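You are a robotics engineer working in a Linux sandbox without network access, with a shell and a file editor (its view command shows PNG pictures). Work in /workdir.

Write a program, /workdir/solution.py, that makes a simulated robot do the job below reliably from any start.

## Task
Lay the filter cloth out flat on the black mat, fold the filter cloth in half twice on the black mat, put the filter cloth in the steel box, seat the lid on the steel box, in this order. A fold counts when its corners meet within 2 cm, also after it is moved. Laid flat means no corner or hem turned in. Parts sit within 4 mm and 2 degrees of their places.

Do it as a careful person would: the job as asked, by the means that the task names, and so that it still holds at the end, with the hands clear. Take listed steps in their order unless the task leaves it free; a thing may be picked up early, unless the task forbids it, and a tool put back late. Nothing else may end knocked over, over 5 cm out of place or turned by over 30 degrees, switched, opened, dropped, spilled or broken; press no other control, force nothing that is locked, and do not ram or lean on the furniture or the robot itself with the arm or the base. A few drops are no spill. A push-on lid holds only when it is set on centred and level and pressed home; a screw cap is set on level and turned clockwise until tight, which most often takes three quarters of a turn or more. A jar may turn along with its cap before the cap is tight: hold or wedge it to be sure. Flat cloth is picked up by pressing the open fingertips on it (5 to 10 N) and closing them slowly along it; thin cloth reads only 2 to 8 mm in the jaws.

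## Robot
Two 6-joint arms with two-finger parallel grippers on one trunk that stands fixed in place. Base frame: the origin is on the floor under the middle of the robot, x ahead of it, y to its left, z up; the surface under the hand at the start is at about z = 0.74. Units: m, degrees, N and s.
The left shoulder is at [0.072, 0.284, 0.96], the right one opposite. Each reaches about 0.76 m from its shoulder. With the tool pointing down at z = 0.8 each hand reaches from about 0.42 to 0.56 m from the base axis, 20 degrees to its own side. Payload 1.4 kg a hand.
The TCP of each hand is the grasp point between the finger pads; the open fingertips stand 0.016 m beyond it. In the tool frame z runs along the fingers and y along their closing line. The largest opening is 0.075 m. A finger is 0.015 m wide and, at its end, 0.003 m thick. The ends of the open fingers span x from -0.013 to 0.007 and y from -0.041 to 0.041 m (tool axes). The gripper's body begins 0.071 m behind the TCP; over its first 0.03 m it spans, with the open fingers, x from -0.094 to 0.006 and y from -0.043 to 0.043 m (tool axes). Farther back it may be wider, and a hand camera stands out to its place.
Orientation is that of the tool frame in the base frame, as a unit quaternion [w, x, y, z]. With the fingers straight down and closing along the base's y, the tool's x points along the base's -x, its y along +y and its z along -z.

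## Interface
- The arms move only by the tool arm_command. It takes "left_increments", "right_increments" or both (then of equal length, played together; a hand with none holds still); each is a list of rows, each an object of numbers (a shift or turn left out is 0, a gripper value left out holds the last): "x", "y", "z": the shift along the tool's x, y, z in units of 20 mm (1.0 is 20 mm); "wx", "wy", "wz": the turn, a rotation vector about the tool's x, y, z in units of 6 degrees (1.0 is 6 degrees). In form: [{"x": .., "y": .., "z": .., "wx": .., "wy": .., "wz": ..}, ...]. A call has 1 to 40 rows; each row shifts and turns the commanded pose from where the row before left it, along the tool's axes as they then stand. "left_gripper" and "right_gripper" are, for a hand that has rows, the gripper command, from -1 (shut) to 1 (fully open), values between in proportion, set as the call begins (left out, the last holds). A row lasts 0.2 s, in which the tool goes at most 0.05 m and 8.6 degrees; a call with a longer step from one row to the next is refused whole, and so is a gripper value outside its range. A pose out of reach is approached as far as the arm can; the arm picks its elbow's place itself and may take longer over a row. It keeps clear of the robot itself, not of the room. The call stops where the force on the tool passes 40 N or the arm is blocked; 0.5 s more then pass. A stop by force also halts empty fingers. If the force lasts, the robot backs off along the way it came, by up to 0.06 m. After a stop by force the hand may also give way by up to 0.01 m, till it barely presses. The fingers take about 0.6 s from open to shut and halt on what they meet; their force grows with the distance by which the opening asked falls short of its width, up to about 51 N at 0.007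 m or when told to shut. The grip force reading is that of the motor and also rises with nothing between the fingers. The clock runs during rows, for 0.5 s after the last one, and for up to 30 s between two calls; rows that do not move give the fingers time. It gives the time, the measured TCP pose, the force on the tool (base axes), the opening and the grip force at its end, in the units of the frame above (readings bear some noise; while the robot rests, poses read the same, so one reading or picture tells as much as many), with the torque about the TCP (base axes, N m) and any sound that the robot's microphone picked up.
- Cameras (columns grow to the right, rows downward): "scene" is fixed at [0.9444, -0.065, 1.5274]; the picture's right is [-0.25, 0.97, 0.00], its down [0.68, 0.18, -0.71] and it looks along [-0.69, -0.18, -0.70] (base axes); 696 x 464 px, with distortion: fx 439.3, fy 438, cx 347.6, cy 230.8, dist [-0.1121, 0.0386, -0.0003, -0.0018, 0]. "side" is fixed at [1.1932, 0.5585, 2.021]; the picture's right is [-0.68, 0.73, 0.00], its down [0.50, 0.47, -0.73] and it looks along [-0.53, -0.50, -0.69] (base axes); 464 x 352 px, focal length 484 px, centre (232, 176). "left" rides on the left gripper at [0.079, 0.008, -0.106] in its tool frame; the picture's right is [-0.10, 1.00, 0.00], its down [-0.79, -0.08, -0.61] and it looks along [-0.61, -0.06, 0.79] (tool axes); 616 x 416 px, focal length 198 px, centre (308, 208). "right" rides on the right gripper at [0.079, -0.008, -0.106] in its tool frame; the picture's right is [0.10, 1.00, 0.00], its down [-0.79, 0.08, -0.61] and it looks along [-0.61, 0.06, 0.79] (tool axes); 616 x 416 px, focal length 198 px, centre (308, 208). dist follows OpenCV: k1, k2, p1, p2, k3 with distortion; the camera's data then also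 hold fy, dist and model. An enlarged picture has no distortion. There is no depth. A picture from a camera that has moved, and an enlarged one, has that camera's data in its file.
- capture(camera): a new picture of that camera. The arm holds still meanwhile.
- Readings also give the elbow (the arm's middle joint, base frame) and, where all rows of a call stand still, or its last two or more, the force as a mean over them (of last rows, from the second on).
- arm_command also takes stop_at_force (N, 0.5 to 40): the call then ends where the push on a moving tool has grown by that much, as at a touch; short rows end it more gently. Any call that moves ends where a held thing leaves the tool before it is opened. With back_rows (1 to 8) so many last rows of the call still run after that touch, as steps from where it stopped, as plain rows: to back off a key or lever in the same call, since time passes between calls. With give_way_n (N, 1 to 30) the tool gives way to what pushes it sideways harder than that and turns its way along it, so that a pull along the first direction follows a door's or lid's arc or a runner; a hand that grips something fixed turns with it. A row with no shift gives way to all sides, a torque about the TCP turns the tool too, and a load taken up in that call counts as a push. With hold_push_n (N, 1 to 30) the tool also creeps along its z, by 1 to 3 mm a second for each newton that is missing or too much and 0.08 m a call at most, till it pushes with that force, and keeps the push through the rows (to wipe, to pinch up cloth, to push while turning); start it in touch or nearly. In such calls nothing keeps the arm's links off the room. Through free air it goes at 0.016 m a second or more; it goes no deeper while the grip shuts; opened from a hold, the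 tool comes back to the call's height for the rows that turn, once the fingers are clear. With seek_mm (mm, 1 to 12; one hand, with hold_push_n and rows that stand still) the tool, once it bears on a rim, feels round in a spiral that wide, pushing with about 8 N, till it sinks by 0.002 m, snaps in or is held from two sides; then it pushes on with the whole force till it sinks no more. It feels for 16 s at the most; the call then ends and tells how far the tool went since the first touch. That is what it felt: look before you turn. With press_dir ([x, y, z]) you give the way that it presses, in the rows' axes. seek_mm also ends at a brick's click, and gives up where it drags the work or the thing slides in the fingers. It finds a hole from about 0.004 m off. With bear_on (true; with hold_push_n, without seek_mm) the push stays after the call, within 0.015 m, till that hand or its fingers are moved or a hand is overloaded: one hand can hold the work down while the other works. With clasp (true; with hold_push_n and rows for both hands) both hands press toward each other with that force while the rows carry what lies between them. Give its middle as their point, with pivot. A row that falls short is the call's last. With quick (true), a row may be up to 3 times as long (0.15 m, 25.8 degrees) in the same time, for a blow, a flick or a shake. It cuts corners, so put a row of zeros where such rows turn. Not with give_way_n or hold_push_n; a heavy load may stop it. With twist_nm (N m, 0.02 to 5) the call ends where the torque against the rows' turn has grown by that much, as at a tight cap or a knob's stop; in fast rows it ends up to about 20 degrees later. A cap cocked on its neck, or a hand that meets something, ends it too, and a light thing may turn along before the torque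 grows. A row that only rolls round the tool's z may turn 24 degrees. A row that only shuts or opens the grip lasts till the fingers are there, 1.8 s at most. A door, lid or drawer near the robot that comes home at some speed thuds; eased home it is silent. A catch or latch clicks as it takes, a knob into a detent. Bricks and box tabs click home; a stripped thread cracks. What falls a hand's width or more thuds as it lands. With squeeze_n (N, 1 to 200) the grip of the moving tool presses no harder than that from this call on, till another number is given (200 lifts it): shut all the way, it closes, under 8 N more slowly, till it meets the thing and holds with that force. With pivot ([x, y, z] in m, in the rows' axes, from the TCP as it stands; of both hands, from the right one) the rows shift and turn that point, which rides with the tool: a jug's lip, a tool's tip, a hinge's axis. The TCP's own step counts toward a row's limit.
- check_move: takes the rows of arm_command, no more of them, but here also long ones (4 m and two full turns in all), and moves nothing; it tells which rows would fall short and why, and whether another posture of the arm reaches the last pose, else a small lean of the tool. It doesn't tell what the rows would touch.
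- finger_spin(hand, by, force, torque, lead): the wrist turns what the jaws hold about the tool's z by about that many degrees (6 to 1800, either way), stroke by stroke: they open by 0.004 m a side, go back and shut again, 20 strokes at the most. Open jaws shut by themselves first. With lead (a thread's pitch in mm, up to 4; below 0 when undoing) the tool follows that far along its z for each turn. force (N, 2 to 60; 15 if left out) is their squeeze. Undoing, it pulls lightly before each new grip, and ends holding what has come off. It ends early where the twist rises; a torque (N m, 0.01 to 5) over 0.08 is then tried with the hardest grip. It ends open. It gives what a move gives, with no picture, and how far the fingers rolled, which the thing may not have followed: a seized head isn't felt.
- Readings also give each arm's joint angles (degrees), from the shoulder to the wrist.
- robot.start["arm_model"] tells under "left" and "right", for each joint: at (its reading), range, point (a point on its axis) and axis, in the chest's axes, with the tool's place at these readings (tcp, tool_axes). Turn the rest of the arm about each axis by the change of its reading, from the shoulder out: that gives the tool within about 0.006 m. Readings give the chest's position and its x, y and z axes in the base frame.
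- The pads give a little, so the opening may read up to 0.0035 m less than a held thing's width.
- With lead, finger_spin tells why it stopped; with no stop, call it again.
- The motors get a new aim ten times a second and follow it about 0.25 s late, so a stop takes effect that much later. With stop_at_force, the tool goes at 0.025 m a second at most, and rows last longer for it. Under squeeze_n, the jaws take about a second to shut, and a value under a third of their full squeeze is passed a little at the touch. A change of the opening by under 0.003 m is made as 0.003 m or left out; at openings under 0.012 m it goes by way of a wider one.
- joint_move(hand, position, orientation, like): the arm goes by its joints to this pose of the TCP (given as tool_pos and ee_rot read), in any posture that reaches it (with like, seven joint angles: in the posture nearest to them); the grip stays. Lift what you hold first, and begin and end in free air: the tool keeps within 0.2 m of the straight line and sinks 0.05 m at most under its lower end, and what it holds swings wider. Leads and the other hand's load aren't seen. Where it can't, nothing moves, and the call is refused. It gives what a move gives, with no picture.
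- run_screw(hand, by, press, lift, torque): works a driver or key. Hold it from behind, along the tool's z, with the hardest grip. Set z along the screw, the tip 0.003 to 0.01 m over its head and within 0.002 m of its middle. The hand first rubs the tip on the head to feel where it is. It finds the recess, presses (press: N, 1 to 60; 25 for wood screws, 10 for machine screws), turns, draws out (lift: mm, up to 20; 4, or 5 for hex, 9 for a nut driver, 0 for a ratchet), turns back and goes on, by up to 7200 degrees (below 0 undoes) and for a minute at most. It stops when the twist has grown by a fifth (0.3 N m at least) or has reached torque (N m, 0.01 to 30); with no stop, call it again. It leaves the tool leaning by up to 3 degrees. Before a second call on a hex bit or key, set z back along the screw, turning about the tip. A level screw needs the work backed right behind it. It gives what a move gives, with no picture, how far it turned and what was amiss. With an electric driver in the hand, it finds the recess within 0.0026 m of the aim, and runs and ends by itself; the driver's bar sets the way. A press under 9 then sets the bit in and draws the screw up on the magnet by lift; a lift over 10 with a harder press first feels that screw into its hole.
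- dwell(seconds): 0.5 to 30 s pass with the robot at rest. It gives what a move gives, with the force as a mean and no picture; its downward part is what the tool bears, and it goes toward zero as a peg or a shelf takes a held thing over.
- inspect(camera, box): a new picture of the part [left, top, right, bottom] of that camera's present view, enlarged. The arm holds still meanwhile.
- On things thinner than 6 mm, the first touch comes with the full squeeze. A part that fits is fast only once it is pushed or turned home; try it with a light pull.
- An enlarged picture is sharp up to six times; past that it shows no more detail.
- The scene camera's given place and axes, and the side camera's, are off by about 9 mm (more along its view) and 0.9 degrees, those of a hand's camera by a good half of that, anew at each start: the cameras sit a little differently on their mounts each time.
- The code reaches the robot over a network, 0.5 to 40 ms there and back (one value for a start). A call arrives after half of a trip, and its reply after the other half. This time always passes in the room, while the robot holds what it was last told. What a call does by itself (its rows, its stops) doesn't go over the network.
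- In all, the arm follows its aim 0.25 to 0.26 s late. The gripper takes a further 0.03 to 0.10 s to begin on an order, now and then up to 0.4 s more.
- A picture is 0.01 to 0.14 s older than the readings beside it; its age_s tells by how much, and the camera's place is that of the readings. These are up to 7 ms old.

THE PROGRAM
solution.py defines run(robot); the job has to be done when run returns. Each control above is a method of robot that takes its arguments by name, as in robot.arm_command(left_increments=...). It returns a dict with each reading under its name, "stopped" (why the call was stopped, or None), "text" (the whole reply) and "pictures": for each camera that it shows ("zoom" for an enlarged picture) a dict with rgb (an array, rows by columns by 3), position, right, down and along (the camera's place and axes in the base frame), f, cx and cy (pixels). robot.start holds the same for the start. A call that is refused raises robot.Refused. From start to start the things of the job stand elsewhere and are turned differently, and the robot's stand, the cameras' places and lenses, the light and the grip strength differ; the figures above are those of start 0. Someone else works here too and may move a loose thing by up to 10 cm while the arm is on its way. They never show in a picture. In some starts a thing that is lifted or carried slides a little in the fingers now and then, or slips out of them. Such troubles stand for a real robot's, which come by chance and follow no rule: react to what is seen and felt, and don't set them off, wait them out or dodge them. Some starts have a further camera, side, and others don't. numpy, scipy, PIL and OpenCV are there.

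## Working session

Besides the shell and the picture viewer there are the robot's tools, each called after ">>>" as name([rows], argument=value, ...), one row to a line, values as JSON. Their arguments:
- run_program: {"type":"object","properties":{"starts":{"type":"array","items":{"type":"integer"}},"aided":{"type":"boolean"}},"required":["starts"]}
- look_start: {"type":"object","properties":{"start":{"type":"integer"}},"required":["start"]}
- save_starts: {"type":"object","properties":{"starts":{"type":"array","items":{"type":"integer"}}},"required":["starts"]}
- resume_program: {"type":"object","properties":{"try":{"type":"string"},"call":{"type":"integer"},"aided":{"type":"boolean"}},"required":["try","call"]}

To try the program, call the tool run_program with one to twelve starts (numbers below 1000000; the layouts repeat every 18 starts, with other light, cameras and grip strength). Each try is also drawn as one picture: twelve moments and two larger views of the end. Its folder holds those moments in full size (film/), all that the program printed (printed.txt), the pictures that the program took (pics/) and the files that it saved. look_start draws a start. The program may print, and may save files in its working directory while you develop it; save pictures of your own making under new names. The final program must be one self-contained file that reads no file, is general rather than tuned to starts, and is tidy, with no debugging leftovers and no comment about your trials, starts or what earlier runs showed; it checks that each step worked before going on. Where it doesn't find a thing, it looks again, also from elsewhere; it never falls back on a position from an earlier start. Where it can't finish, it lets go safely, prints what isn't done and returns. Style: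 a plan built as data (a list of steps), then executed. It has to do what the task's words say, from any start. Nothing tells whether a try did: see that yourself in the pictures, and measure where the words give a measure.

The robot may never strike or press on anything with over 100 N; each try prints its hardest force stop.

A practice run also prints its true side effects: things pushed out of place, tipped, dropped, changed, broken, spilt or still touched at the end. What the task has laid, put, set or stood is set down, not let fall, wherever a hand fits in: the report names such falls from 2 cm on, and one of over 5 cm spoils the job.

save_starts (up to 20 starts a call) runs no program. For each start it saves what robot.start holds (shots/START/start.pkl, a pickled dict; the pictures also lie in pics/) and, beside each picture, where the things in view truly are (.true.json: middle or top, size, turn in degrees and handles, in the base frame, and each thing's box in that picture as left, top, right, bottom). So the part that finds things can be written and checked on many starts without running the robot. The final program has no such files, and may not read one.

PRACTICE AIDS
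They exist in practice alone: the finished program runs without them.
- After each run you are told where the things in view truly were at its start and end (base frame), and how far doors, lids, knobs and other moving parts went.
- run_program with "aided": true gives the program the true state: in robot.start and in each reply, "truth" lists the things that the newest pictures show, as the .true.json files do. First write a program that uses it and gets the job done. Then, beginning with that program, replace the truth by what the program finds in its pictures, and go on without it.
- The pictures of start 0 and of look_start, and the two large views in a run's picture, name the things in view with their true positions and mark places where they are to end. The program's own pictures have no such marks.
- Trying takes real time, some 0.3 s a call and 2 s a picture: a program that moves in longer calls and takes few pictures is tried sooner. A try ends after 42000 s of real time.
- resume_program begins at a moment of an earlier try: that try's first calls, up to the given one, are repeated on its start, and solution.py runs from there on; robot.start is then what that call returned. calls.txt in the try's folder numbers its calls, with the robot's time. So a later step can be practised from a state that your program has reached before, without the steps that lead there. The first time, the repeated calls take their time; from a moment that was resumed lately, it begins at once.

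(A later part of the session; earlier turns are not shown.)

```bash
cd /workdir; cat src/d_motion.py; cat dev/xl.py dev/xc.py dev/xs.py
```

```text
# ---------------------------------------------------------------- motion

JOINT_SIGNS = {'left': np.array([-1, 1, 1, 1, 1, 1]), 'right': np.array([1, 1, 1, 1, -1, -1])}
JOINT_STIFFNESS = np.array([80., 80, 80, 10, 10, 10])
JOINT_EASE = np.array([1, 1, 1, 0.5, 0.3, 0.3])
OPEN = 0.075
ROW_TIME = 0.2
GRIPPER_BALLS = np.array([[-0.044, 0, -0.12, 0.04], [-0.066, 0, -0.085, 0.045], [-0.022, 0, -0.085, 0.045],
                          [0.04, 0, -0.105, 0.014], [0.085, 0, -0.112, 0.021], [-0.02, 0, -0.045, 0.032],
                          [-0.008, 0, -0.015, 0.02], [-0.003, 0, 0.005, 0.012]])
PLATE = np.array([[-0.09, -0.432, 0.795], [0.161, 0.432, 0.858]])
PLATE_MARGINS = np.array([0.017, 0.015, 0.017, 0.017, 0.034, 0.035, 0.015, 0.016, 0.038, 0.038, 0.048])
ARM_GAP = 0.02
ELBOW_SPARE = rad(37)


def grip_axes(facing, tilt=0.0, tilt_heading=None):
    """Tool axes with the camera looking along facing, and the fingers tilted toward tilt_heading."""
    toward = facing if tilt_heading is None else tilt_heading
    return turn(-tilt * np.r_[left_of(direction(toward)), 0]) @ about_z(facing) @ FINGERS_DOWN


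def gap_between(balls, others):
    return (norm(balls[:, None, :3] - others[:, :3], axis=2) - balls[:, 3:] - others[:, 3]).min()


def tip_jacobian(q):
    def tip(angles):
        tcp, axes = chain(angles)[3:]
        return tcp + axes @ TCP_TO_TIP
    return np.array([(tip(q + 1e-4 * e) - tip(q)) / 1e-4 for e in np.eye(6)]).T


class Hand:
    """One arm, addressed by the true pose of the point between its fingertips."""

    def __init__(self, name, survey, start, obstacles):
        self.name, self.survey, self.obstacles = name, survey, obstacles
        self.read(start)
        self.aim = self.q.copy()
        self.goal = self.q.copy()
        self.load, self.support, self.burden = np.zeros(6), np.zeros(6), 0.0
        self.opening, self.astray = OPEN, False

    def read(self, reply):
        angles = np.array(reply[self.name + '_joint angles'])[[0, 1, 3, 4, 5, 6]]
        self.q = rad(angles - [0, 0, 0, 0, 90, 0]) * JOINT_SIGNS[self.name]
        self.width = reply[self.name + '_grip_width']
        self.force = self.survey.stand()[1] @ reply[self.name + '_wrist_force']

    @property
    def foot(self):
        return self.survey.foot_pose(self.name)[0]

    def pose(self, q=None):
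        tcp, axes = self.survey.tool_pose(self.name, self.q if q is None else q)
        return tcp + axes @ TCP_TO_TIP, axes

    @property
    def tip(self):
        return self.pose()[0]

    def joints(self, tip, axes):
        return self.survey.joints_for(self.name, tip - axes @ TCP_TO_TIP, axes)

    def crowding(self, q):
        """How far each part of the hand intrudes on the room kept round the robot, the table and the things on it."""
        balls = self.balls(q)[-11:]
        shift, swing = self.survey.stand()
        centres = (balls[:, :3] - shift) @ swing
        gaps = [norm(centres - np.clip(centres, *PLATE), axis=1) - balls[:, 3] - PLATE_MARGINS,
                norm(balls[3:, :2] - self.foot[:2], axis=1) - balls[3:, 3] - 0.07,
                balls[:-3, 2] - balls[:-3, 3] - MAT_Z - 0.015]
        gaps += [thing.gaps(balls[:-2]) - 0.013 for thing in self.obstacles.values()]
        return np.maximum(-np.concatenate(gaps), 0)

    def can_take(self, q, intrusion=0.0):
        return joint_room(q) > rad(2) and self.crowding(q).max() <= intrusion

    def reach(self, tip, axes, guess=None, hinge=None):
        """Joint angles that put the fingertips there, the axes turned as little as need be, and that about the hinge."""
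        def misfit(q):
            place, actual = self.pose(q)
            error = turn_vector(actual @ axes.T)
            error = error if hinge is None else error - 0.7 * (error @ hinge) * hinge
            return np.r_[(place - tip) / 0.0005, error / rad(10), self.crowding(q) / 0.001]

        low, high = JOINT_LOW + rad(2), JOINT_HIGH - rad(2)
        low[2] = np.interp(tip[2] - MAT_Z, [0.035, 0.08], [low[2], ELBOW_SPARE + rad(2)])  # a stretched arm shakes
        q = self.joints(tip, axes)
        guess = q if guess is None else guess
        if self.can_take(q) and q[2] > low[2] and abs(q[5] - guess[5]) < np.pi:
            return q
        return least_squares(misfit, np.clip(guess, low + 0.01, high - 0.01), bounds=(low, high), ftol=1e-3,
                             max_nfev=60).x

    def shifted(self, q, tip):
        """Joint angles near these that bring the fingertips to this place nearby."""
        for _ in range(3):
            slopes = self.survey.foot_pose(self.name)[1] @ tip_jacobian(q) * JOINT_EASE
            step = slopes.T @ np.linalg.solve(slopes @ slopes.T + 1e-4 * np.eye(3), tip - self.pose(q)[0])
            q = np.clip(q + JOINT_EASE * step, JOINT_LOW - rad(2), JOINT_HIGH + rad(2))
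        return q

    def outward(self, xy):
        return heading(np.asarray(xy)[:2] - self.foot[:2])

    def balls(self, q=None):
        """Balls (x, y, z, radius) that cover the arm; the last eight are the hand."""
        q = (self.q if q is None else q) + self.survey.x[self.survey.part[self.name]][:6]
        elbow, joint, wrist, tcp, axes = chain(q)
        motor = wrist + 0.055 * np.cross(about_z(q[0])[:, 1], unit(joint - wrist))
        centres = np.vstack([np.linspace(0 * elbow, elbow, 6), np.linspace(elbow, joint, 6), wrist, motor,
                             tcp + GRIPPER_BALLS[:, :3] @ axes.T])
        foot, lean = self.survey.foot_pose(self.name)
        return np.c_[foot + centres @ lean.T, np.r_[np.full(14, 0.042), GRIPPER_BALLS[:, 3]]]

    def fingers(self, q, opening):
        """Balls that cover the fingers at this opening."""
        tip, axes = self.pose(q)
        return np.array([np.r_[tip + axes @ [x, side * (opening / 2 + y), z], radius] for side in (1, -1)
                         for x, y, z, radius in ((0, 0, -0.006, 0.008), (-0.004, 0.002, -0.024, 0.012),
                                                 (-0.01, 0.004, -0.045, 0.018))])

    def bearing(self, force, q=None):
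        """The joint offsets with which the fingertips exert this force."""
        return tip_jacobian(self.q if q is None else q).T @ (self.survey.stand()[1].T @ force) / JOINT_STIFFNESS

    def aims_along(self, path, load):
        """Joint aims that make the sticking joints follow the path, bear the hand's burden and end with this load."""
        usual = stiction(self.q)
        lead = np.clip(self.aim - self.q - self.load - self.support, -1.8 * usual, 1.8 * usual)
        ways = first_ways = np.sign(lead)
        surplus = np.maximum(np.abs(lead) - usual, -rad(0.15)) * (np.abs(lead) > 0.6 * usual) * (not self.load.any())
        driven, last, aims = np.zeros(6, bool), self.q, []
        for k, q in enumerate(path):
            moves, presses = np.abs(q - last) > rad(0.1), np.abs(load) > 0.5 * usual
            ways = np.where(presses, np.sign(load), np.where(moves, np.sign(q - last), ways))
            driven, last = driven | moves | presses, np.where(moves, q, last)
            kept = (ways == first_ways) * (np.abs(q - self.q) < rad(15)) * ~presses
            lead = lead + driven * np.clip(ways * (stiction(q) + kept * surplus) - lead, -rad(1.6), rad(1.6))
            share = min((k + 1) / max(len(path) - 1, 1), 1)
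            self.support = self.bearing(self.burden * UP, q) if self.burden else np.zeros(6)
            aims.append(q + lead + self.support + self.load + share * (load - self.load))
        return aims


def row_between(before, after):
    """The row that leads from one set of joint angles to another."""
    (tcp, axes), (next_tcp, next_axes) = chain(before)[3:], chain(after)[3:]
    numbers = np.r_[axes.T @ (next_tcp - tcp) / 0.02, turn_vector(axes.T @ next_axes) / rad(6)]
    return dict(zip(('x', 'y', 'z', 'wx', 'wy', 'wz'), numbers.tolist()))


def row_length(before, after):
    """That row's share of the longest step allowed."""
    numbers = list(row_between(before, after).values())
    return max(norm(numbers[:3]) * 0.02 / 0.049, norm(numbers[3:]) * 6 / 8.4)


def short_steps(before, after):
    """The way between two sets of joint angles for each hand, cut into steps that a row can make."""
    parts = int(np.ceil(max(row_length(a, b) for a, b in zip(before, after))))
    if parts <= 1:
        return [after]
    stops = np.linspace(before, after, parts + 1)
    return [step for a, b in zip(stops, stops[1:]) for step in short_steps(a, b)]


def paced(path):
    """The path (steps by hands by joints), slowed where it is fast and eased in and out."""
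    lengths = np.array([max(max(row_length(a, b) for a, b in zip(before, after)), np.abs(after - before).max() / rad(13))
                        for before, after in zip(path, path[1:])])
    gone = np.cumsum(lengths) - lengths / 2
    allowed = np.minimum(np.sqrt(0.04 + np.minimum(0.5 * gone, 0.22 * (lengths.sum() - gone))), 0.86)
    times = np.r_[0, np.cumsum(np.maximum(lengths / allowed, 1))]
    return interp1d(times, path, axis=0)(np.linspace(0, times[-1], int(np.ceil(times[-1] - 0.01)) + 1))


class Rig:
    """Both arms and all cameras."""

    def __init__(self, robot, survey):
        self.robot, self.survey, self.obstacles, self.time = robot, survey, {}, 0.0
        self.left, self.right = self.hands = [Hand(name, survey, robot.start, self.obstacles) for name in HANDS]

    def other(self, hand):
        return self.right if hand is self.left else self.left

    def hidden(self, view):
        """Where the robot may stand between the camera and the table."""
        mask = np.uint8(~view.clear_of_gripper())
        shift, swing = self.survey.stand()
        plate = np.array([[x, y, z] for x in np.linspace(*PLATE[:, 0], 3) for y in np.linspace(*PLATE[:, 1], 9)
                          for z in PLATE[:, 2]]) @ swing.T + shift
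        plate = plate[(plate - view.place) @ view.axes[:, 2] > 0.05]
        if len(plate):
            cv2.fillConvexPoly(mask, cv2.convexHull(np.int32(view.project(plate))), 1)
        for hand in self.hands:
            for ball in hand.balls()[:0 if hand.name == view.camera else None]:
                depth = (ball[:3] - view.place) @ view.axes[:, 2]
                if depth > 0.1:
                    radius = (ball[3] + 0.022) * view.focal[0] * norm(ball[:3] - view.place) / depth ** 2
                    cv2.circle(mask, tuple(int(n) for n in view.project(ball[:3])), int(radius), 1, -1)
        return mask > 0

    def read(self, reply):
        for hand in self.hands:
            hand.read(reply)
        self.time = reply['time_s']
        return reply

    def anchor(self, hand):
        """Make the pose where the hand is its commanded pose, which is unknown after a row fell short."""
        q = hand.q.copy()
        tcp, axes = chain(q)[3:]
        angles = np.degrees(q * JOINT_SIGNS[hand.name]) + [0, 0, 0, 0, 90, 0]
        with suppress(self.robot.Refused):
            self.read(self.robot.joint_move(hand=hand.name, position=(self.survey.foot[hand.name] + tcp).tolist(),
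                                            orientation=np.roll(Rotation.from_matrix(axes).as_quat(), 1).tolist(),
                                            like=np.insert(angles, 2, 0).tolist()))
            hand.aim, hand.astray = q, False
        note('anchor', hand.name, not hand.astray)

    def command(self, steps, **arguments):
        """One call that leads the hands' aims through these steps; its reply, and the number of rows that ran."""
        for hand, aims in steps.items():
            arguments[hand.name + '_increments'] = [row_between(a, b) for a, b in zip([hand.aim] + aims, aims)]
        reply = self.read(self.robot.arm_command(**arguments))
        short = dict(re.findall(r'(\w+) hand out of reach.*?row (\d+)', reply['text'])) if len(steps) == 2 else {}
        count = min([len(aims)] + [int(row) for row in short.values()])
        for hand, aims in steps.items():
            hand.aim, hand.astray = aims[count - 1], hand.astray or hand.name in short
            if reply['stopped']:
                hand.aim, hand.goal, hand.astray = hand.q.copy(), hand.q.copy(), False
                hand.load, hand.support = np.zeros(6), np.zeros(6)
            adrift = hand.opening > 0 and np.abs(hand.aim - hand.q - hand.load).max() > rad(4)
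            if (hand.astray or adrift) and hand.tip[2] > MAT_Z + 0.025:
                self.anchor(hand)
        return reply, count

    def set_jaws(self, openings):
        for hand, opening in openings.items():
            hand.opening = opening
        return {hand.name + '_gripper': float(2 * opening / OPEN - 1) for hand, opening in openings.items()}

    def play(self, paths, openings=None, loads=None, **options):
        """Run joint paths of equal length; False if the robot stopped short of their end."""
        hands, aims = list(paths), []
        path = paced(np.stack([[hand.q] + list(paths[hand]) for hand in hands], 1))
        for k, hand in enumerate(hands):
            load = (loads or {}).get(hand, np.zeros(6))
            aims.append(hand.aims_along(list(path[1:, k]) + [path[-1, k]], load))
            hand.goal, hand.load = path[-1, k], load
        steps = [np.array([hand.aim for hand in hands])]
        for step in np.stack(aims, 1):
            steps += short_steps(steps[-1], step)
        steps, jaws, setbacks = steps[1:], self.set_jaws(openings or {}), 0
        while steps:
            chunk = (short_steps(np.array([hand.aim for hand in hands]), steps[0]) + steps[1:])
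            reply, count = self.command({hand: [step[k] for step in chunk[:40]] for k, hand in enumerate(hands)},
                                        **jaws, **options)
            setbacks += count < len(chunk[:40])
            if reply['stopped'] or 'meet the other arm' in reply['text'] or setbacks > 3:
                return False
            steps, jaws = chunk[count:], {}
        return True

    def skirt(self, before, after, depth=3):
        """The step from one set of joint angles to the next, with more stops where it would cut close by something."""
        middle = {hand: (before[hand] + q) / 2 for hand, q in after.items()}
        cutting = [hand for hand, q in middle.items() if hand.crowding(q).max() > 0.007]
        if not cutting or not depth:
            return [after]
        for hand in cutting:
            place = (hand.pose(before[hand])[0] + hand.pose(after[hand])[0]) / 2
            middle[hand] = hand.reach(place, hand.pose(middle[hand])[1], middle[hand])
        if any(hand.crowding(middle[hand]).max() > 0.007 for hand in cutting):
            return [after]
        return self.skirt(before, middle, depth - 1) + self.skirt(middle, after, depth - 1)

    def trace(self, routes, speed, rows=1, arcs=False):
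        """Joint paths that lead the fingertips in step through lists of joint angles, straight or round the shoulder."""
        steps = [{hand: hand.q for hand in routes}]
        stops = {hand: [(hand.pose(q)[0], q) for q in [hand.q] + route] for hand, route in routes.items()}
        for k in range(len(next(iter(routes.values())))):
            legs = {hand: stop[k] + stop[k + 1] for hand, stop in stops.items()}
            count = max(max(norm(end - tip) / (speed * ROW_TIME), np.abs(end_q - q).max() / rad(12))
                        for tip, q, end, end_q in legs.values())
            for share in np.linspace(0, 1, max(int(np.ceil(count)), rows) + 1)[1:]:
                step = {}
                for hand, (tip, q, end, end_q) in legs.items():
                    place = tip + share * (end - tip)
                    if arcs:
                        radii = norm(np.array([tip, end])[:, :2] - hand.foot[:2], axis=1)
                        place[:2] = hand.foot[:2] + np.interp(share, [0, 1], radii) * direction(hand.outward(place))
                    step[hand] = hand.shifted(q + share * (end_q - q), place)
                    if share < 1 and hand.crowding(step[hand]).max() > 0.003:
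                        step[hand] = hand.reach(place, hand.pose(step[hand])[1], step[hand])
                steps += self.skirt(steps[-1], step)
        return {hand: [step[hand] for step in steps[1:]] for hand in routes}

    def line(self, routes, speed=0.2, rows=1, **extras):
        return self.play(self.trace(routes, speed, rows), **extras)

    def swing(self, goals, **extras):
        """Go to these joint angles by the shortest way."""
        count = int(max(np.abs(q - hand.q).max() / rad(12) for hand, q in goals.items())) + 2
        return self.play({hand: np.linspace(hand.q, q, count)[1:] for hand, q in goals.items()}, **extras)

    def travel(self, goals, **extras):
        """Go through free air to these joint angles, one hand waiting for the other where they would meet."""
        paths = self.trace({hand: [q] for hand, q in goals.items()}, 0.25, arcs=True)
        count = len(next(iter(paths.values())))
        balls = [[hand.balls(q) for q in [hand.q] + paths.get(hand, [hand.q] * count)] for hand in self.hands]

        def steps(wait):
            return np.clip(np.arange(count + abs(wait) + 1)[:, None] - np.maximum([wait, -wait], 0), 0, count)

        def gap(wait):
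            return min(gap_between(balls[0][i], balls[1][j]) for i, j in steps(wait))

        wait = max((0, -count // 2, count // 2, -count, count), key=lambda wait: min(gap(wait), ARM_GAP))
        went = self.play({hand: [([hand.q] + paths[hand])[k] for k in ks[1:]]
                          for hand, ks in zip(self.hands, steps(wait).T) if hand in goals}, **extras)
        return went or all(norm(hand.tip - hand.pose(q)[0]) < 0.035 for hand, q in goals.items())

    def settle(self, hands, within=0.003, tries=2):
        """Nudge the joints until the fingertips rest where they were last sent."""
        for _ in range(tries):
            astray = [hand for hand in hands if norm(hand.tip - hand.pose(hand.goal)[0]) > within]
            if astray:
                self.play({hand: [hand.goal] for hand in astray})

    def grip(self, openings, rows=2, **options):
        """Set the fingers' openings while the arms keep their aim."""
        self.command({hand: [hand.aim] * rows for hand in openings}, **self.set_jaws(openings), **options)

    def rest(self, seconds):
        self.read(self.robot.dwell(seconds=seconds))

    def look(self, camera):
        """A new picture; that of a hand camera is fitted to the mat."""
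        for pause in (0, 1.0):
            if pause:
                self.rest(pause)
            view = self.survey.view(camera, self.robot.capture(camera=camera)['pictures'][camera])
            view.registered = camera not in HANDS or self.survey.register(view)
            if view.registered:
                break
        view.hidden = self.hidden(view)
        return view

    def glance(self, hand):
        """A new picture of a hand's camera, placed by the arm's readings alone."""
        return self.survey.view(hand.name, self.robot.capture(camera=hand.name)['pictures'][hand.name])

    def zoom(self, view, points, margin=0.0):
        """An enlarged picture, from where the view was taken, of the part round these points."""
        spots = np.array([point + margin * np.array([x, y, 0]) for point in points for x in (-1, 1) for y in (-1, 1)])
        pixels, size = view.project(spots), np.array(view.rgb.shape[1::-1])
        span = size * np.clip((np.ptp(pixels, axis=0) / size).max(), 1 / 6, 1)
        corner = np.clip((pixels.min(0) + pixels.max(0) - span) / 2, 0, size - span)
        box = [int(n) for n in np.r_[corner, corner + span]]
        close = self.survey.view(view.camera, self.robot.inspect(camera=view.camera, box=box)['pictures']['zoom'])
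        close.place, close.axes = view.place, view.axes
        close.hidden = self.hidden(close)
        return close

    def fixed_views(self, points, margin=0.0):
        """Enlarged pictures of these points from the cameras that stand in the room."""
        return [self.zoom(self.survey.view(*start), points, margin) for start in self.survey.fixed.items()]

    def close_views(self, hands, points, margin):
        """Enlarged pictures of these points from the cameras in the room and those of these hands."""
        return self.fixed_views(points, margin) + [self.zoom(self.look(hand.name), points, margin) for hand in hands]
LIDS=np.array([[0.263, -0.644], [0.659, -0.388], [0.683, -0.403], [0.705, -0.352], [0.706, -0.343], [0.647, -0.348], [0.618, -0.231], [0.623, -0.29], [0.678, -0.251], [0.73, -0.211], [0.639, -0.254], [0.581, -0.254], [0.667, -0.355], [0.643, -0.302], [0.608, -0.395], [0.644, -0.39], [0.686, -0.363], [0.642, -0.254]])
def layout(spy):
    t=spy.thing('steel lid'); return int(norm(LIDS-t['centre'][:2],axis=1).argmin())
def last_truth(spy,name):
    return next((t for e in spy.log[::-1] for t in e['reply'].get('truth') or [] if t['name']==name),None) or next(t for t in spy.start['truth'] if t['name']==name)
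def true_square(spy,name,half=.103,height=.048):
    t=last_truth(spy,name); return Square(to_mat(spy,t['centre']),rad(t['yaw']-spy.mat['yaw']),half,height)
VARIANT=dict(wide=.03,long=.035,fill=.8,swing=0)
def fresh_truth(name):
    spy=SPY[0]
    for cam in (None,'scene','left','right'):
        if cam: spy.capture(camera=cam)
        for e in spy.log[::-1]:
            if e['name'] not in('capture','inspect'): break
            t=next((t for t in e['reply'].get('truth') or [] if t['name']==name),None)
            if t: return t
    return last_truth(spy,name)
def dq(s,T): return 'None' if s is None else f'{((s.middle-T.middle)*1e3).round(1)} {np.degrees(wrap(s.yaw-T.yaw,np.pi/2)):.1f}d z{(s.height-T.height)*1e3:.1f} sl{np.degrees(s.slope).round(1)}'
def true_lid():
    spy=SPY[0]; t=fresh_truth('steel lid'); s=Square(to_mat(spy,t['centre']),rad(t['yaw']-spy.mat['yaw']),.105,t['centre'][2]-.801+.0515); s.t=t; return s
def stage_lid(tag,a,b=None,aim=None):
    spy=SPY[0]
    if not spy.truth: return note('  ',tag,a.middle,None if b is None else dq(b,a))
    T=true_lid(); B=true_square(spy,'steel box'); B.height=.0515
    note('  ',tag,'| true-box',dq(T,B).split(' sl')[0],'tilt',T.t['tilt'],'| thought',dq(a,T),*(['| aim',aim-B.middle,'box',B.middle] if aim is not None else ['| seen',dq(b,T)]))
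def stage_box(tag,b):
    if SPY[0].truth: note('  ',tag,dq(b,true_square(SPY[0],'steel box')))
    else: note('  ',tag,b and b.middle)
def stage_things(job):
    spy=SPY[0]
    if not spy.truth: return note('   things',job.lid.middle,job.lid.height,job.box.middle)
    L=true_lid(); B=true_square(spy,'steel box')
    if max(norm(job.lid.middle-L.middle),norm(job.box.middle-B.middle),abs(job.lid.height-L.height))>.003 or not job.lid.half: note('   THINGS lid',dq(job.lid,L),job.lid.half,'box',dq(job.box,B))
def print(*a): note('PRINT',*a)
def flat_truth(job):
    t=fresh_truth('filter cloth'); C=to_mat(SPY[0],t['own_corners']); D=np.sort([norm(C[i]-C[j]) for i in range(4) for j in range(i)])
    note('flaw',float(flaw(job.cloth,job.site)))
    return t['lies_open']>=.97 and D[0]>.3 and job.cloth.quad(job.site.ahead) is not None
def attempt(job,name,act,focus,look=True):
    note('####',name,1); ok=True
    try: act(job)
    except (Failed,job.rig.robot.Refused) as e: print(f'{name}: {e}'); ok=False
    if look or not ok: free_hands(job); job.look(focus)
    return ok
def corners_now():
    return to_mat(SPY[0],fresh_truth('filter cloth')['own_corners'])-[0,0,MAT_Z]
def snap(rig,tag,point,margin=.12,hands=()):
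    n=SPY[0].n+1; rig.fixed_views([point],margin)
    for h in hands: rig.glance(h)
    C=corners_now(); note('  snap',tag,f'pic{n}',C,'D',np.sort([norm(C[i]-C[j]) for i in range(4) for j in range(i)]),'tips',*[h.tip-[0,0,MAT_Z] for h in rig.hands],'w',[round(h.width*1e4) for h in rig.hands])
def resumed_job(spy,rig,focus=MAT_FOCUS):
    job=Job(rig); job.box=true_square(spy,'steel box',BOX_HALF,BOX_RIM); job.lid=true_lid(); job.lid.half=LID_HALF; job.lid.height=max(job.lid.height,.008)
    hands=[rig.look(h.name) for h in rig.hands]; steel=rig.fixed_views([at(STEEL_FOCUS)],0.28)
    job.views=hands+rig.fixed_views([at(focus)],.25); job.cloth=cloth_outline(job.views); job.track(steel+hands)
    return job
REC=[]; RNG=[np.random.default_rng(0)]
def stage_fold(tag,scoops):
    rig=SPY[0].rig; snap(rig,tag,np.mean([s.hand.tip for s in scoops],0)*[1,1,0]+[0,0,MAT_Z+.03],.2,[s.hand for s in scoops])
def vary(s,**k):
    for a,v in k.items(): setattr(s,a,v[RNG[0].integers(len(v))] if isinstance(v,tuple) else v)
    s.aim_at(s.xy); return s
def stage_scoop(tag,scoops):
    spy=SPY[0]
    for s in scoops:
        if isinstance(s,LinePinch): continue
        if tag=='down':
            s.rec=dict(kind=getattr(s,'name',type(s).__name__),hand=s.hand.name,**{k:getattr(s,k) for k in 'xy bisector inward layers opening step lead slide press narrowest tilt facing swing middle pinch'.split()}); REC.append(s.rec); spy.extra=REC
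        d=s.rec[tag]=dict(pose=s.hand.pose(),w=s.hand.width,F=s.hand.force.copy(),q=s.hand.q.copy(),n=spy.n)
        if tag!='ready' and (s.layers>1 or tag!='shut'):
            spy.inspect(camera=s.hand.name,box=[218,120,398,242]); d['pic']=spy.n
            if spy.truth: d['C']=to_mat(spy,fresh_truth('filter cloth')['own_corners'])
            if tag in('held','high') and 'C' in d:
                t,A=d['pose']; k=np.argsort(norm(d['C']-t,axis=1))[:s.layers]; r=s.rec
                note(f"   {tag} {r['kind']} {s.hand.name[0]} sw{np.degrees(s.swing):.0f} op{s.opening*1e3:.0f} st{s.step*1e3:.1f} ld{s.lead*1e3:.0f} sl{s.slide} | w{s.hand.width*1e4:.0f} z{(t[2]-MAT_Z)*1e3:.0f} pinch {(s.pinch-s.xy)@s.inward*1e3:.0f} tool",(d['C'][k]-t)@A)
def caught(s):
    d=s.rec.get('high') or s.rec['held']; t,A=d['pose']; k=np.argsort(norm(d['C']-t,axis=1))[:s.layers]; L=(d['C'][k]-t)@A
    return (d['C'][k][:,2]>t[2]-.006).all() and (np.abs(L[:,1])<.007).all()
def undo(rig,scoops):
    home={s:s.pinch-((s.pinch-s.xy)@s.inward-.015)*s.inward for s in scoops}
    rig.line({s.hand:[s.pose(.004,home[s],1)] for s in scoops},speed=.06)
    rig.grip({s.hand:.016 for s in scoops})
    rig.line({s.hand:[s.pose(.005,home[s]-.024*s.inward),s.pose(.04,home[s]-.024*s.inward)] for s in scoops},speed=.08)
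```

```bash
cd /workdir; cat src/f_cloth_vision.py; cat dev/load.py; cat dev/sh2.py; cat dev/an60.py; cat dev/cond.py; tail -30 runs/046*/notes.txt; nproc
```

```text
# ---------------------------------------------------------------- seeing the cloth

TABLE_GRID = Grid((-0.30, -0.47), (0.37, 0.50), 0.001)


def disc(radius):
    return cv2.getStructuringElement(cv2.MORPH_ELLIPSE, (2 * radius + 1,) * 2)


def largest_patch(mask):
    """The outline of the mask's largest patch as (row, column) cells, and the patch with its holes filled."""
    outlines = cv2.findContours(np.uint8(mask), cv2.RETR_EXTERNAL, cv2.CHAIN_APPROX_NONE)[0]
    filled = np.zeros(mask.shape, np.uint8)
    if not outlines:
        return np.zeros((0, 2)), filled > 0
    outline = max(outlines, key=cv2.contourArea)
    return outline[:, 0, ::-1], cv2.drawContours(filled, [outline], 0, 1, -1) > 0


def table_pixels(view):
    """Where the view shows the table top or what lies on it."""
    rows, columns = view.rgb.shape[:2]
    pixels = np.stack(np.meshgrid(np.arange(2, columns, 4), np.arange(2, rows, 4)), -1)
    xy = view.on_plane(pixels)[..., :2]
    on_table = (xy @ SIDE_NORMALS[:, :2].T < TABLE_SIDES + [-0.005, 0.03, 0.03, 0]).all(-1)
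    return cv2.resize(np.uint8(on_table), (columns, rows), interpolation=cv2.INTER_NEAREST) > 0


def cloth_pixels(view):
    """Where the view shows the cloth: bright, and of a hue that no blend of wood and grey has."""
    logs = np.log(cv2.GaussianBlur(view.rgb.astype(np.float32), (0, 0), 2.0) + 4)
    tint = logs[..., :2] - logs[..., 1:] - view.white
    hue, light = tint[..., 1] - 1.47 * tint[..., 0], view.logs[..., 1]
    usable = table_pixels(view) & (view.rgb[..., 2] < 246)
    plain = usable & (hue < 0.055)
    if plain.sum() > 2000:
        hue = hue - np.median(hue[plain])
    hued = usable & (hue > 0.045) & (tint[..., 1] > 0.08) & ((view.rgb[..., 0] < 248) | (tint[..., 1] < 0.25))
    sure = cv2.erode(np.uint8(hued), disc(4)) > 0
    if sure.sum() < 30:
        return np.zeros(light.shape, bool)
    level = np.percentile(light[sure], 60)
    dark = plain & (light < level - 0.5) & view.grey() & ~view.hidden
    floor = np.median(light[dark]) + 0.2 if dark.sum() > 2000 else level - 0.7
    core = cv2.morphologyEx(np.uint8(hued & (light > floor)), cv2.MORPH_OPEN, disc(2))
    rim = ((cv2.dilate(core, disc(3)) > 0) & (light > np.maximum(cv2.dilate(light, disc(3)) - 0.42, floor))
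           & (view.tint()[..., 0] < 0.14) & (tint[..., 1] > 0.09))
    mask = np.uint8(rim | (cv2.erode(core, disc(3)) > 0))
    return cv2.medianBlur(cv2.morphologyEx(mask, cv2.MORPH_CLOSE, disc(2)), 3) > 0


class Outline:
    """The cloth's outline on the mat's plane, as points a millimetre apart, counter-clockwise."""

    def __init__(self, mask):
        cells, self.mask = largest_patch(mask)
        self.area = self.mask.sum() * TABLE_GRID.step ** 2
        self.points = np.zeros((0, 2))
        if self.area > 5e-4:
            xy = gaussian_filter1d(TABLE_GRID.place(cells), 1.0, axis=0, mode='wrap')
            xy = xy if cv2.contourArea(np.float32(xy), True) > 0 else xy[::-1]
            along = np.r_[0, np.cumsum(norm(np.diff(xy, axis=0), axis=1))]
            self.points = np.stack([np.interp(np.arange(0, along[-1], 0.001), along, c) for c in xy.T], 1)
            self.middle = TABLE_GRID.place(np.argwhere(self.mask).mean(0))

    def peaks(self, arm, widest):
        """Where the outline, taken at this scale, turns left most sharply."""
        if len(self.points) < 4 * arm:
            return []
        ahead, behind = (unit(np.roll(self.points, -k, 0) - self.points) for k in (arm, -arm))
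        angles = np.arctan2((left_of(ahead) * behind).sum(1), (ahead * behind).sum(1)) % (2 * np.pi)
        return np.flatnonzero((angles == minimum_filter1d(angles, arm, mode='wrap')) & (angles < widest))

    def square_corner(self, index):
        """The corner that the sides round this point of the outline would make, were its tip not turned."""
        def fitted(wider, missing):
            rough = Corner(np.roll(self.points, -index, 0), 36 + 2 * wider, 80 + 2 * wider, 1.5 * missing)
            start = self.nearest(self.crossing(rough.xy, rough.inward))
            return Corner(np.roll(self.points, -start, 0), 27 + wider, 70 + wider, missing)

        corner = fitted(0, 0.02)
        if corner.doubt < 6 or len(self.points) < 900:
            return corner
        return min(corner, fitted(22, 0.04), key=lambda corner: corner.doubt)

    @cached_property
    def corners(self):
        """The pointed places of the outline, and the square corners whose tips stand up or are turned in."""
        pointed = [Corner(np.roll(self.points, -k, 0), 4, 32, 0.001) for k in self.peaks(22, rad(135))]
        cropped = [self.square_corner(k) for k in self.peaks(55, rad(122))]
        corners = []
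        for corner in sorted(pointed + [c for c in cropped if c.doubt < 7 and c.blunt > 0.003], key=lambda c: c.doubt):
            if all(norm(corner.xy - other.xy) > 0.03 for other in corners):
                corners.append(corner)
        return corners

    def nearest(self, xy):
        return int(norm(self.points - xy, axis=1).argmin())

    def crossing(self, xy, along):
        """The place nearest to xy where the outline crosses the line through it."""
        aside = np.abs((self.points - xy) @ left_of(along))
        return self.points[(norm(self.points - xy, axis=1) + 10 * aside).argmin()]

    def bulge(self, start, end, skip=0.0):
        """How far the outline strays from the straight line between two of its places, the shorter way round."""
        first, last = sorted((self.nearest(start), self.nearest(end)))
        arc = min(self.points[first:last + 1], np.vstack([self.points[last:], self.points[:first + 1]]), key=len)
        middle = np.minimum(norm(arc - start, axis=1), norm(arc - end, axis=1)) >= skip
        return np.abs((arc[middle] - start) @ left_of(unit(end - start))).max(initial=0)

    def squared(self, way):
        """The direction of the side that runs most nearly that way, taking the outline for a rectangle."""
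        if len(self.points) < 300:
            raise Failed('the cloth is not in view')
        angle = rad(cv2.minAreaRect(np.float32(self.points))[2])
        return direction(heading(way) + wrap(angle - heading(way), np.pi / 2))

    def quad(self, ahead):
        """The outline's corners near-left, far-left, far-right and near-right, taking it for a rectangle."""
        ahead = self.squared(ahead)
        return [self.square_corner((self.points @ (a * ahead + b * left_of(ahead))).argmax())
                for a, b in ((-1, 1), (1, 1), (1, -1), (-1, -1))]


class Corner:
    """A corner of an outline that starts there: where its sides meet, how much of its tip is missing, how sure it is."""

    def __init__(self, points, first, last, missing):
        sides, anchors, wobble = [], [], 0
        for stretch in (points[first:last], points[-first:-last:-1]):
            anchor, way = stretch.mean(0), np.linalg.svd(stretch - stretch.mean(0))[2][0]
            wobble = max(wobble, np.abs((stretch - anchor) @ left_of(way)).max())
            sides.append(way * np.sign(way @ (stretch[-1] - stretch[0])))
            anchors.append(anchor)
        steps = np.linalg.lstsq(np.transpose([sides[0], -sides[1]]), anchors[1] - anchors[0], rcond=None)[0]
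        crossing = anchors[0] + steps[0] * sides[0]
        self.inward = unit(sides[0] + sides[1])
        tip = min(np.vstack([points[:last], points[-last:]]), key=lambda xy: xy @ self.inward)
        self.blunt = max((tip - crossing) @ self.inward, 0)
        self.xy = tip if self.blunt == 0 else crossing if self.blunt < missing + 0.003 else points[0]
        self.handle = self.xy + max((points[0] - self.xy) @ self.inward - 0.012, 0) * self.inward
        self.angle = np.arccos(np.clip(sides[0] @ sides[1], -1, 1))
        self.doubt = (((self.angle - np.pi / 2) / rad(12)) ** 2 + (max(self.blunt - missing, 0) / 0.0015) ** 2
                      + (wobble / 0.0015) ** 2 + missing / 0.01)


def cloth_outline(views):
    """The outline of what some view shows as cloth and no view shows as bare."""
    cloth, bare = False, False
    for view in views:
        pixels, light = cloth_pixels(view), view.logs[..., 1]
        pale = ~pixels & ~view.wood() & (light > (np.median(light[pixels]) - 0.3 if pixels.any() else np.inf))
        unknown = view.hidden | (cv2.dilate(cv2.erode(np.uint8(pale), disc(2)), disc(4)) > 0)
        shown = cv2.morphologyEx(np.uint8(TABLE_GRID.draw(view, pixels, MAT_Z + 0.001) > 0.5), cv2.MORPH_CLOSE, disc(9))
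        filled, known = largest_patch(shown)[1], TABLE_GRID.draw(view, ~unknown, MAT_Z + 0.001) > 0.9
        cloth, bare = cloth | filled, bare | known & ~filled & (shown == 0)
    return Outline(cv2.morphologyEx(np.uint8(cloth & ~bare), cv2.MORPH_OPEN, disc(1)))


def twill(view, outline, ahead):
    """Which way the ribs of the open cloth's weave slant: above zero where it is limp from near right to far left."""
    ahead, steps = outline.squared(ahead), np.arange(-0.125, 0.125, 0.001)
    spots = outline.middle + steps[:, None, None] * ahead + steps[:, None] * left_of(ahead)
    light = view.sample(view.logs.mean(2), view.project(np.dstack([spots, np.full(spots.shape[:2], MAT_Z + 0.002)])))
    light = light - cv2.GaussianBlur(light, (0, 0), 6)

    def ribs(angle):
        waves = [cv2.getGaborKernel((49, 49), 8, angle, 10, 1, phase, cv2.CV_32F) for phase in (0, np.pi / 2)]
        return np.median(np.hypot(*[cv2.filter2D(light, -1, wave) for wave in waves]))

    return np.log(ribs(np.pi / 4) / ribs(-np.pi / 4))


def printed_line(views, xy, along, stretch, height, reach):
    """The point abreast of xy on the line that is printed along this stretch from it; None if none shows."""
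    across = np.arange(-reach - 0.006, reach + 0.006, 0.0005)
    spots = xy + np.linspace(*stretch, 17)[:, None, None] * along + across[:, None] * left_of(along)
    offsets = []
    for view in views:
        pixels = view.project(np.dstack([spots, np.full(spots.shape[:2], MAT_Z + height)]))
        if view.inside(pixels).all() and not view.sample(np.uint8(view.hidden), pixels).any():
            blue = gaussian_filter1d(view.sample(view.logs[..., 2] - view.logs[..., 0], pixels).mean(0), 2)
            dip = np.minimum(blue[:-24], blue[24:]) - blue[12:-12]
            offsets += [across[12 + dip.argmax()]] if dip.max() > 0.012 else []
    return xy + np.median(offsets) * left_of(along) if offsets else None
import sys,pickle,json,time,glob
for f in sorted(glob.glob('/workdir/src/[a-y]_*.py')): exec(compile(open(f).read(),f,'exec'))
np.set_printoptions(precision=3,suppress=True,linewidth=200)
class Log:
    """views of a logged run"""
    def __init__(s,name):
        s.D=pickle.load(open(f'/workdir/runs/{name}/log.pkl','rb')); s.log=s.D['log']; s.by={e['n']:e for e in s.log}
    def survey(s,n):
        k=min(k for k in s.D['states'] if k>=n); sv=Survey.__new__(Survey); sv.__dict__.update(pickle.loads(s.D['states'][k]['survey'])); sv.fixed={k:{**v,'rgb':np.zeros(v['rgb'],np.uint8)} for k,v in getattr(sv,'fixed',{}).items()}; return sv
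    def pics(s): return [(e['n'],e['name'],e['args']['camera']) for e in s.log if e['name'] in('capture','inspect')]
    def view(s,n,register=True):
        e=s.by[n]; cam=e['args']['camera']; p=dict(next(iter(e['reply']['pictures'].values())))
        p['rgb']=cv2.imdecode(np.frombuffer(p['rgb'],np.uint8),1)[:,:,::-1]
        sv=s.survey(n); v=sv.view(cam,p)
        if cam in HANDS and register:
            if e['name']=='capture': v.registered=sv.register(v)
            else:
                m=max(k for k,nm,c in s.pics() if k<n and nm=='capture' and c==cam); w=s.view(m); v.place,v.axes=w.place,w.axes
        v.hidden=s.rig(n,sv).hidden(v)
        return v
    def rig(s,n,sv=None):
        st=dict(s.D['start'])
        for e in s.log:
            if e['n']<=n: st.update({k:v for k,v in e['reply'].items() if k.startswith(('left_','right_'))})
        r=type('R',(),dict(start=st)); return Rig(r,sv or s.survey(n))
    def looks(s):
        'groups of pictures taken without a move between'
        out=[];cur=[]
        for e in s.log:
            if e['name'] in('capture','inspect'): cur.append(e['n'])
            elif cur: out.append(cur);cur=[]
        return out+([cur] if cur else [])
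    def rounds(s):
        return [ns for ns in s.looks() if s.by[ns[0]]['name']=='inspect' and s.by[ns[-1]]['name']=='capture' and len(ns)>=3]
    def corners(s,ns):
        T=next((t for t in map(s.truth,ns) if t),None); return None if T is None else s.to_mat(T['own_corners'])
    def truth(s,n,name='filter cloth'):
        T=s.by[n]['reply'].get('truth') or []; return next((t for t in T if t['name']==name),None)
    def to_mat(s,p):
        m=s.D['extra']['mat'] if s.D.get('extra') else next(t for t in s.D['start']['truth'] if t['name']=='black mat')
        return (np.array(p,float)-[m['top'][0],m['top'][1],0])@about_z(rad(m['yaw']+90))
def sheet(ims,cols,out='/workdir/dev/t.png',w=None):
    if w: ims=[cv2.resize(i,(w,int(round(w*i.shape[0]/i.shape[1]))),interpolation=cv2.INTER_AREA) for i in ims]
    H=max(i.shape[0] for i in ims); W=max(i.shape[1] for i in ims)
    ims=[np.pad(i,((0,H-i.shape[0]),(0,W-i.shape[1]),(0,0))) for i in ims]
    while len(ims)%cols: ims.append(np.zeros_like(ims[0]))
    cv2.imwrite(out,np.vstack([np.hstack(ims[k:k+cols]) for k in range(0,len(ims),cols)])[:,:,::-1])
def top(v,o=None,C=None,low=(-.26,-.24),high=(.24,.46),cs=True):
    g=TABLE_GRID; im=np.ascontiguousarray(g.draw(v,v.rgb,MAT_Z+.001).astype(np.uint8))
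    P=lambda p:tuple(int(round(k)) for k in g.cell(p)[::-1])
    if o is not None and len(o.points):
        cv2.polylines(im,[np.int32(np.round(g.cell(o.points)[:,::-1]))],True,(0,255,0),1)
        for c in (o.corners if cs else []):
            cv2.line(im,P(c.xy),P(c.xy+.02*c.inward),(0,255,255),1); cv2.putText(im,f'{c.doubt:.0f}',P(c.xy-.015*c.inward),0,.45,(255,255,0) if c.doubt<4 else (0,200,255))
    if C is not None:
        for i,p in enumerate(C): cv2.circle(im,P(p),4,(255,0,0),1)
    a,b=g.cell(low).astype(int),g.cell(high).astype(int)
    return np.ascontiguousarray(im[a[0]:b[0],a[1]:b[1]])
def cached(o):
    out=[]
    for d in pickle.load(open(f"/workdir/dev/fc/{o['run']}_{o['n']}.pkl",'rb')):
        v=View.__new__(View); v.__dict__.update(d); v.rgb=cv2.imdecode(v.rgb,1)[:,:,::-1]
        v.hidden=np.unpackbits(v.hidden)[:v.rgb.shape[0]*v.rgb.shape[1]].reshape(v.rgb.shape[:2])>0
        v.logs=np.log(cv2.GaussianBlur(v.rgb.astype(np.float32),(0,0),0.8)+4); out.append(v)
    return out
# sh2.py cols w run:n,a-b ... raw pictures from several runs (non-picture calls are skipped)
exec(open('/workdir/dev/load.py').read())
cols,w=int(sys.argv[1]),int(sys.argv[2]); ims=[]; L={}
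for a in sys.argv[3:]:
    run,ns=a.split(':'); G=L.setdefault(run,Log(run))
    for n in [k for p in ns.split(',') for k in range(int(p.split('-')[0]),int(p.split('-')[-1])+1)]:
        if not G.by[n]['reply'].get('pictures'): continue
        p=next(iter(G.by[n]['reply']['pictures'].values())); im=cv2.imdecode(np.frombuffer(p['rgb'],np.uint8),1)[:,:,::-1].copy()
        im=cv2.resize(im,(w,int(w*im.shape[0]/im.shape[1])),interpolation=cv2.INTER_AREA)[:int(w*.7)]
        cv2.putText(im,f"{run[4:]} {n} {G.by[n]['args']['camera']}",(4,16),0,.55,(0,255,255),2); ims.append(im)
sheet(ims,cols)
# corner history in layer order (NB NT FT FB), frame: out along the loose corner's diagonal, lateral (toward robot), z
import sys,re,numpy as np
np.set_printoptions(linewidth=220)
for run in sys.argv[1:]:
    tag=''; order=None; F=None; side=1; drag=''
    for l in open(f'/workdir/runs/{run}/notes.txt'):
        if '####' in l: tag=l.split('#### ')[1].strip(); continue
        m=re.search(r' limp .* hem (-?1)',l)
        if m:
            side=int(m[1]); near=F[:,0]<F[:,0].mean(); bottom=(F[:,1]-F[:,1].mean())*side<0
            order=[int(np.flatnonzero((near==a)&(bottom==b))[0]) for a,b in((1,1),(1,0),(0,0),(0,1))]
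            print('##',run,'flat z',F[order,2].astype(int),'nb'+'SW'[order[0]%2],'hem',side,'dD %.0f'%(np.linalg.norm((F[0]-F[2])[:2])-np.linalg.norm((F[1]-F[3])[:2])),l.split('limp')[1].split('hem')[0])
        m=re.search(r'DRAG (\S+)|(pressed|dragged) (\[.*?\])',l)
        if m: drag+=' '+(m[1] or m[3])
        m=re.search(r'LEFT pic(\d+) share (\S+) missed (\w+)',l)
        if m and (m[3]=='True' or float(m[2])>.085): print('     LEFT',m[1],m[2],m[3])
        m=re.search(r'(== area|snap \w+).*?(\[\[.*?\]\])',l)
        if not m: continue
        kind,C,n=m[1],np.array(eval(m[2]),float),l.split(']')[0][1:]
        if tag.startswith('fold the cloth in half ') and 'again' not in tag and order:
            print(f'  {n:9} F1  {kind[:9]:9} top-bottom (ahead,out,z) near',((C[order[1]]-C[order[0]])*[1,side,1]).astype(int),'far',((C[order[2]]-C[order[3]])*[1,side,1]).astype(int),'z',C[order,2].astype(int),drag if kind[0]=='=' else '')
            if kind[0]=='=': drag=''
        elif order and (tag.startswith('fold the cloth in half again') or tag.startswith('put') or tag.startswith('seat')) and kind[:6] not in('snap e','snap 4'):
            P=C[order]; u=np.array([-1,side])/2**.5; v=np.array([-1,-side])/2**.5; Q=P[:,:2]-P[:,:2].mean(0)
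            D=max(np.linalg.norm(a-b) for a in P for b in P); Dxy=max(np.linalg.norm((a-b)[:2]) for a in P for b in P)
            print(f'  {n:9}',{'f':'F2 ','p':'BOX','s':'LID'}[tag[0]],f'{kind:9}','out',(Q@u).round().astype(int),'lat',(Q@v).round().astype(int),'z',P[:,2].astype(int),f'D {D:.0f} xy {Dxy:.0f}')
        if kind[0]=='=': F=C
import sys,re
for run in sys.argv[1:]:
    out=[]; 
    for l in open(f'/workdir/runs/{run}/notes.txt'):
        m=re.match(r'\[(\d+) (\d+)s\] (.*)',l)
        if not m: out.append(l.rstrip()[:100]); continue
        n,t,s=m.groups()
        if s.startswith('####'):
            w=s.split(); tag={'spread':'S','lay':'M' if 'corners' in s else 'S','find':'F','turn':'T','make':'P','put':'BOX','seat':'LID'}.get(w[1],'F2' if 'again' in s else 'F1'); cur=f'{tag}@{n}'; out.append(cur)
        elif s.startswith('== area'):
            o=re.search(r'open ([\d.]+)',s); D=re.search(r'D (\[.*\])',s)
            if o:
                D=eval(D.group(1)); out[-1]+=f'={float(o.group(1))*100:.0f}'+(f'{D[:2]}' if out[-1].startswith('F1') else f'{D}' if out[-1].startswith(('F2','BOX')) else '')
        elif s.startswith('PRINT'): out[-1]+='<'+s.split(': ')[-1][:28]+'>'
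        elif 'aim failed' in s: out[-1]+='(aim)'
        elif s.startswith('!!') and 'out of reach' not in s: out[-1]+='{'+s[3:50]+'}'
        elif s.startswith('taut'): out[-1]+='h'
        elif s.strip().startswith('held'): out[-1]+='.'
    print(run[3:],' '.join(out).replace(', ',','))
[311 0s] VARIANT {'op': 0.05, 'st': 0.005, 'ld': 0.016, 'swing': 45, 'margin': 0.008}
[311 0s] RESULT F2 out [2, 8, -8, -2] lat [1, 4, -1, -4] z [1, 6, 8, 11] D 17 xy 17
[316 355s]  miss [-5, -1]
[316 355s] press r [-203.  -48.] in 89 face -1 tilt 0 z-1 off -5,-1 F11 step 5.0 |
[319 359s]   swept w46 lag -5 z5.0
[323 363s]    LEFT pic323 share 0.32 missed False tool [[12, -1, -4], [6, -1, -12], [6, -1, -15], [10, 1, -26]]
[330 376s] RESULT BOX out [-6, 4, -3, 5] lat [5, 7, -5, -7] z [3, 4, 12, 15] D 20 xy 16
2
```

```bash
cd /workdir; ls runs | tail -3; python3 dev/sh2.py 3 520 $(ls runs|grep ^046):317-334; cat dev/tr.py
```

```text
044_start139
045_start139
046_start139
# tr.py template run call "dict(...)" : show the last result, build the next trial
import sys,subprocess,glob,os
sys.path.insert(0,'/workdir/dev'); from order import order_of
last=max(glob.glob('/workdir/runs/*/notes.txt'),key=os.path.getmtime)
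if 'VARIANT' in open(last).read():
    print(last.split('/')[-2]); print(''.join(l[:230].rstrip('\n')+'\n' for l in open(last) if any(k in l for k in('VARIANT','RESULT','press ','swept','LEFT','Error','line ','!!','XX'))))
if len(sys.argv)>1:
    t,run,n,V=sys.argv[1:5]
    open('/workdir/dev/xt.py','w').write(open(f'/workdir/dev/{t}.py').read()+f'\nSTATES={{{n}:{order_of(run,int(n))}}}\nV={V}\n')
    subprocess.run(['python3','/workdir/dev/build.py','/workdir/dev/xt.py',run,n],check=True)Traceback (most recent call last):
  File "/workdir/dev/sh2.py", line 7, in <module>
    if not G.by[n]['reply'].get('pictures'): continue
           ~~~~^^^
KeyError: 333
```

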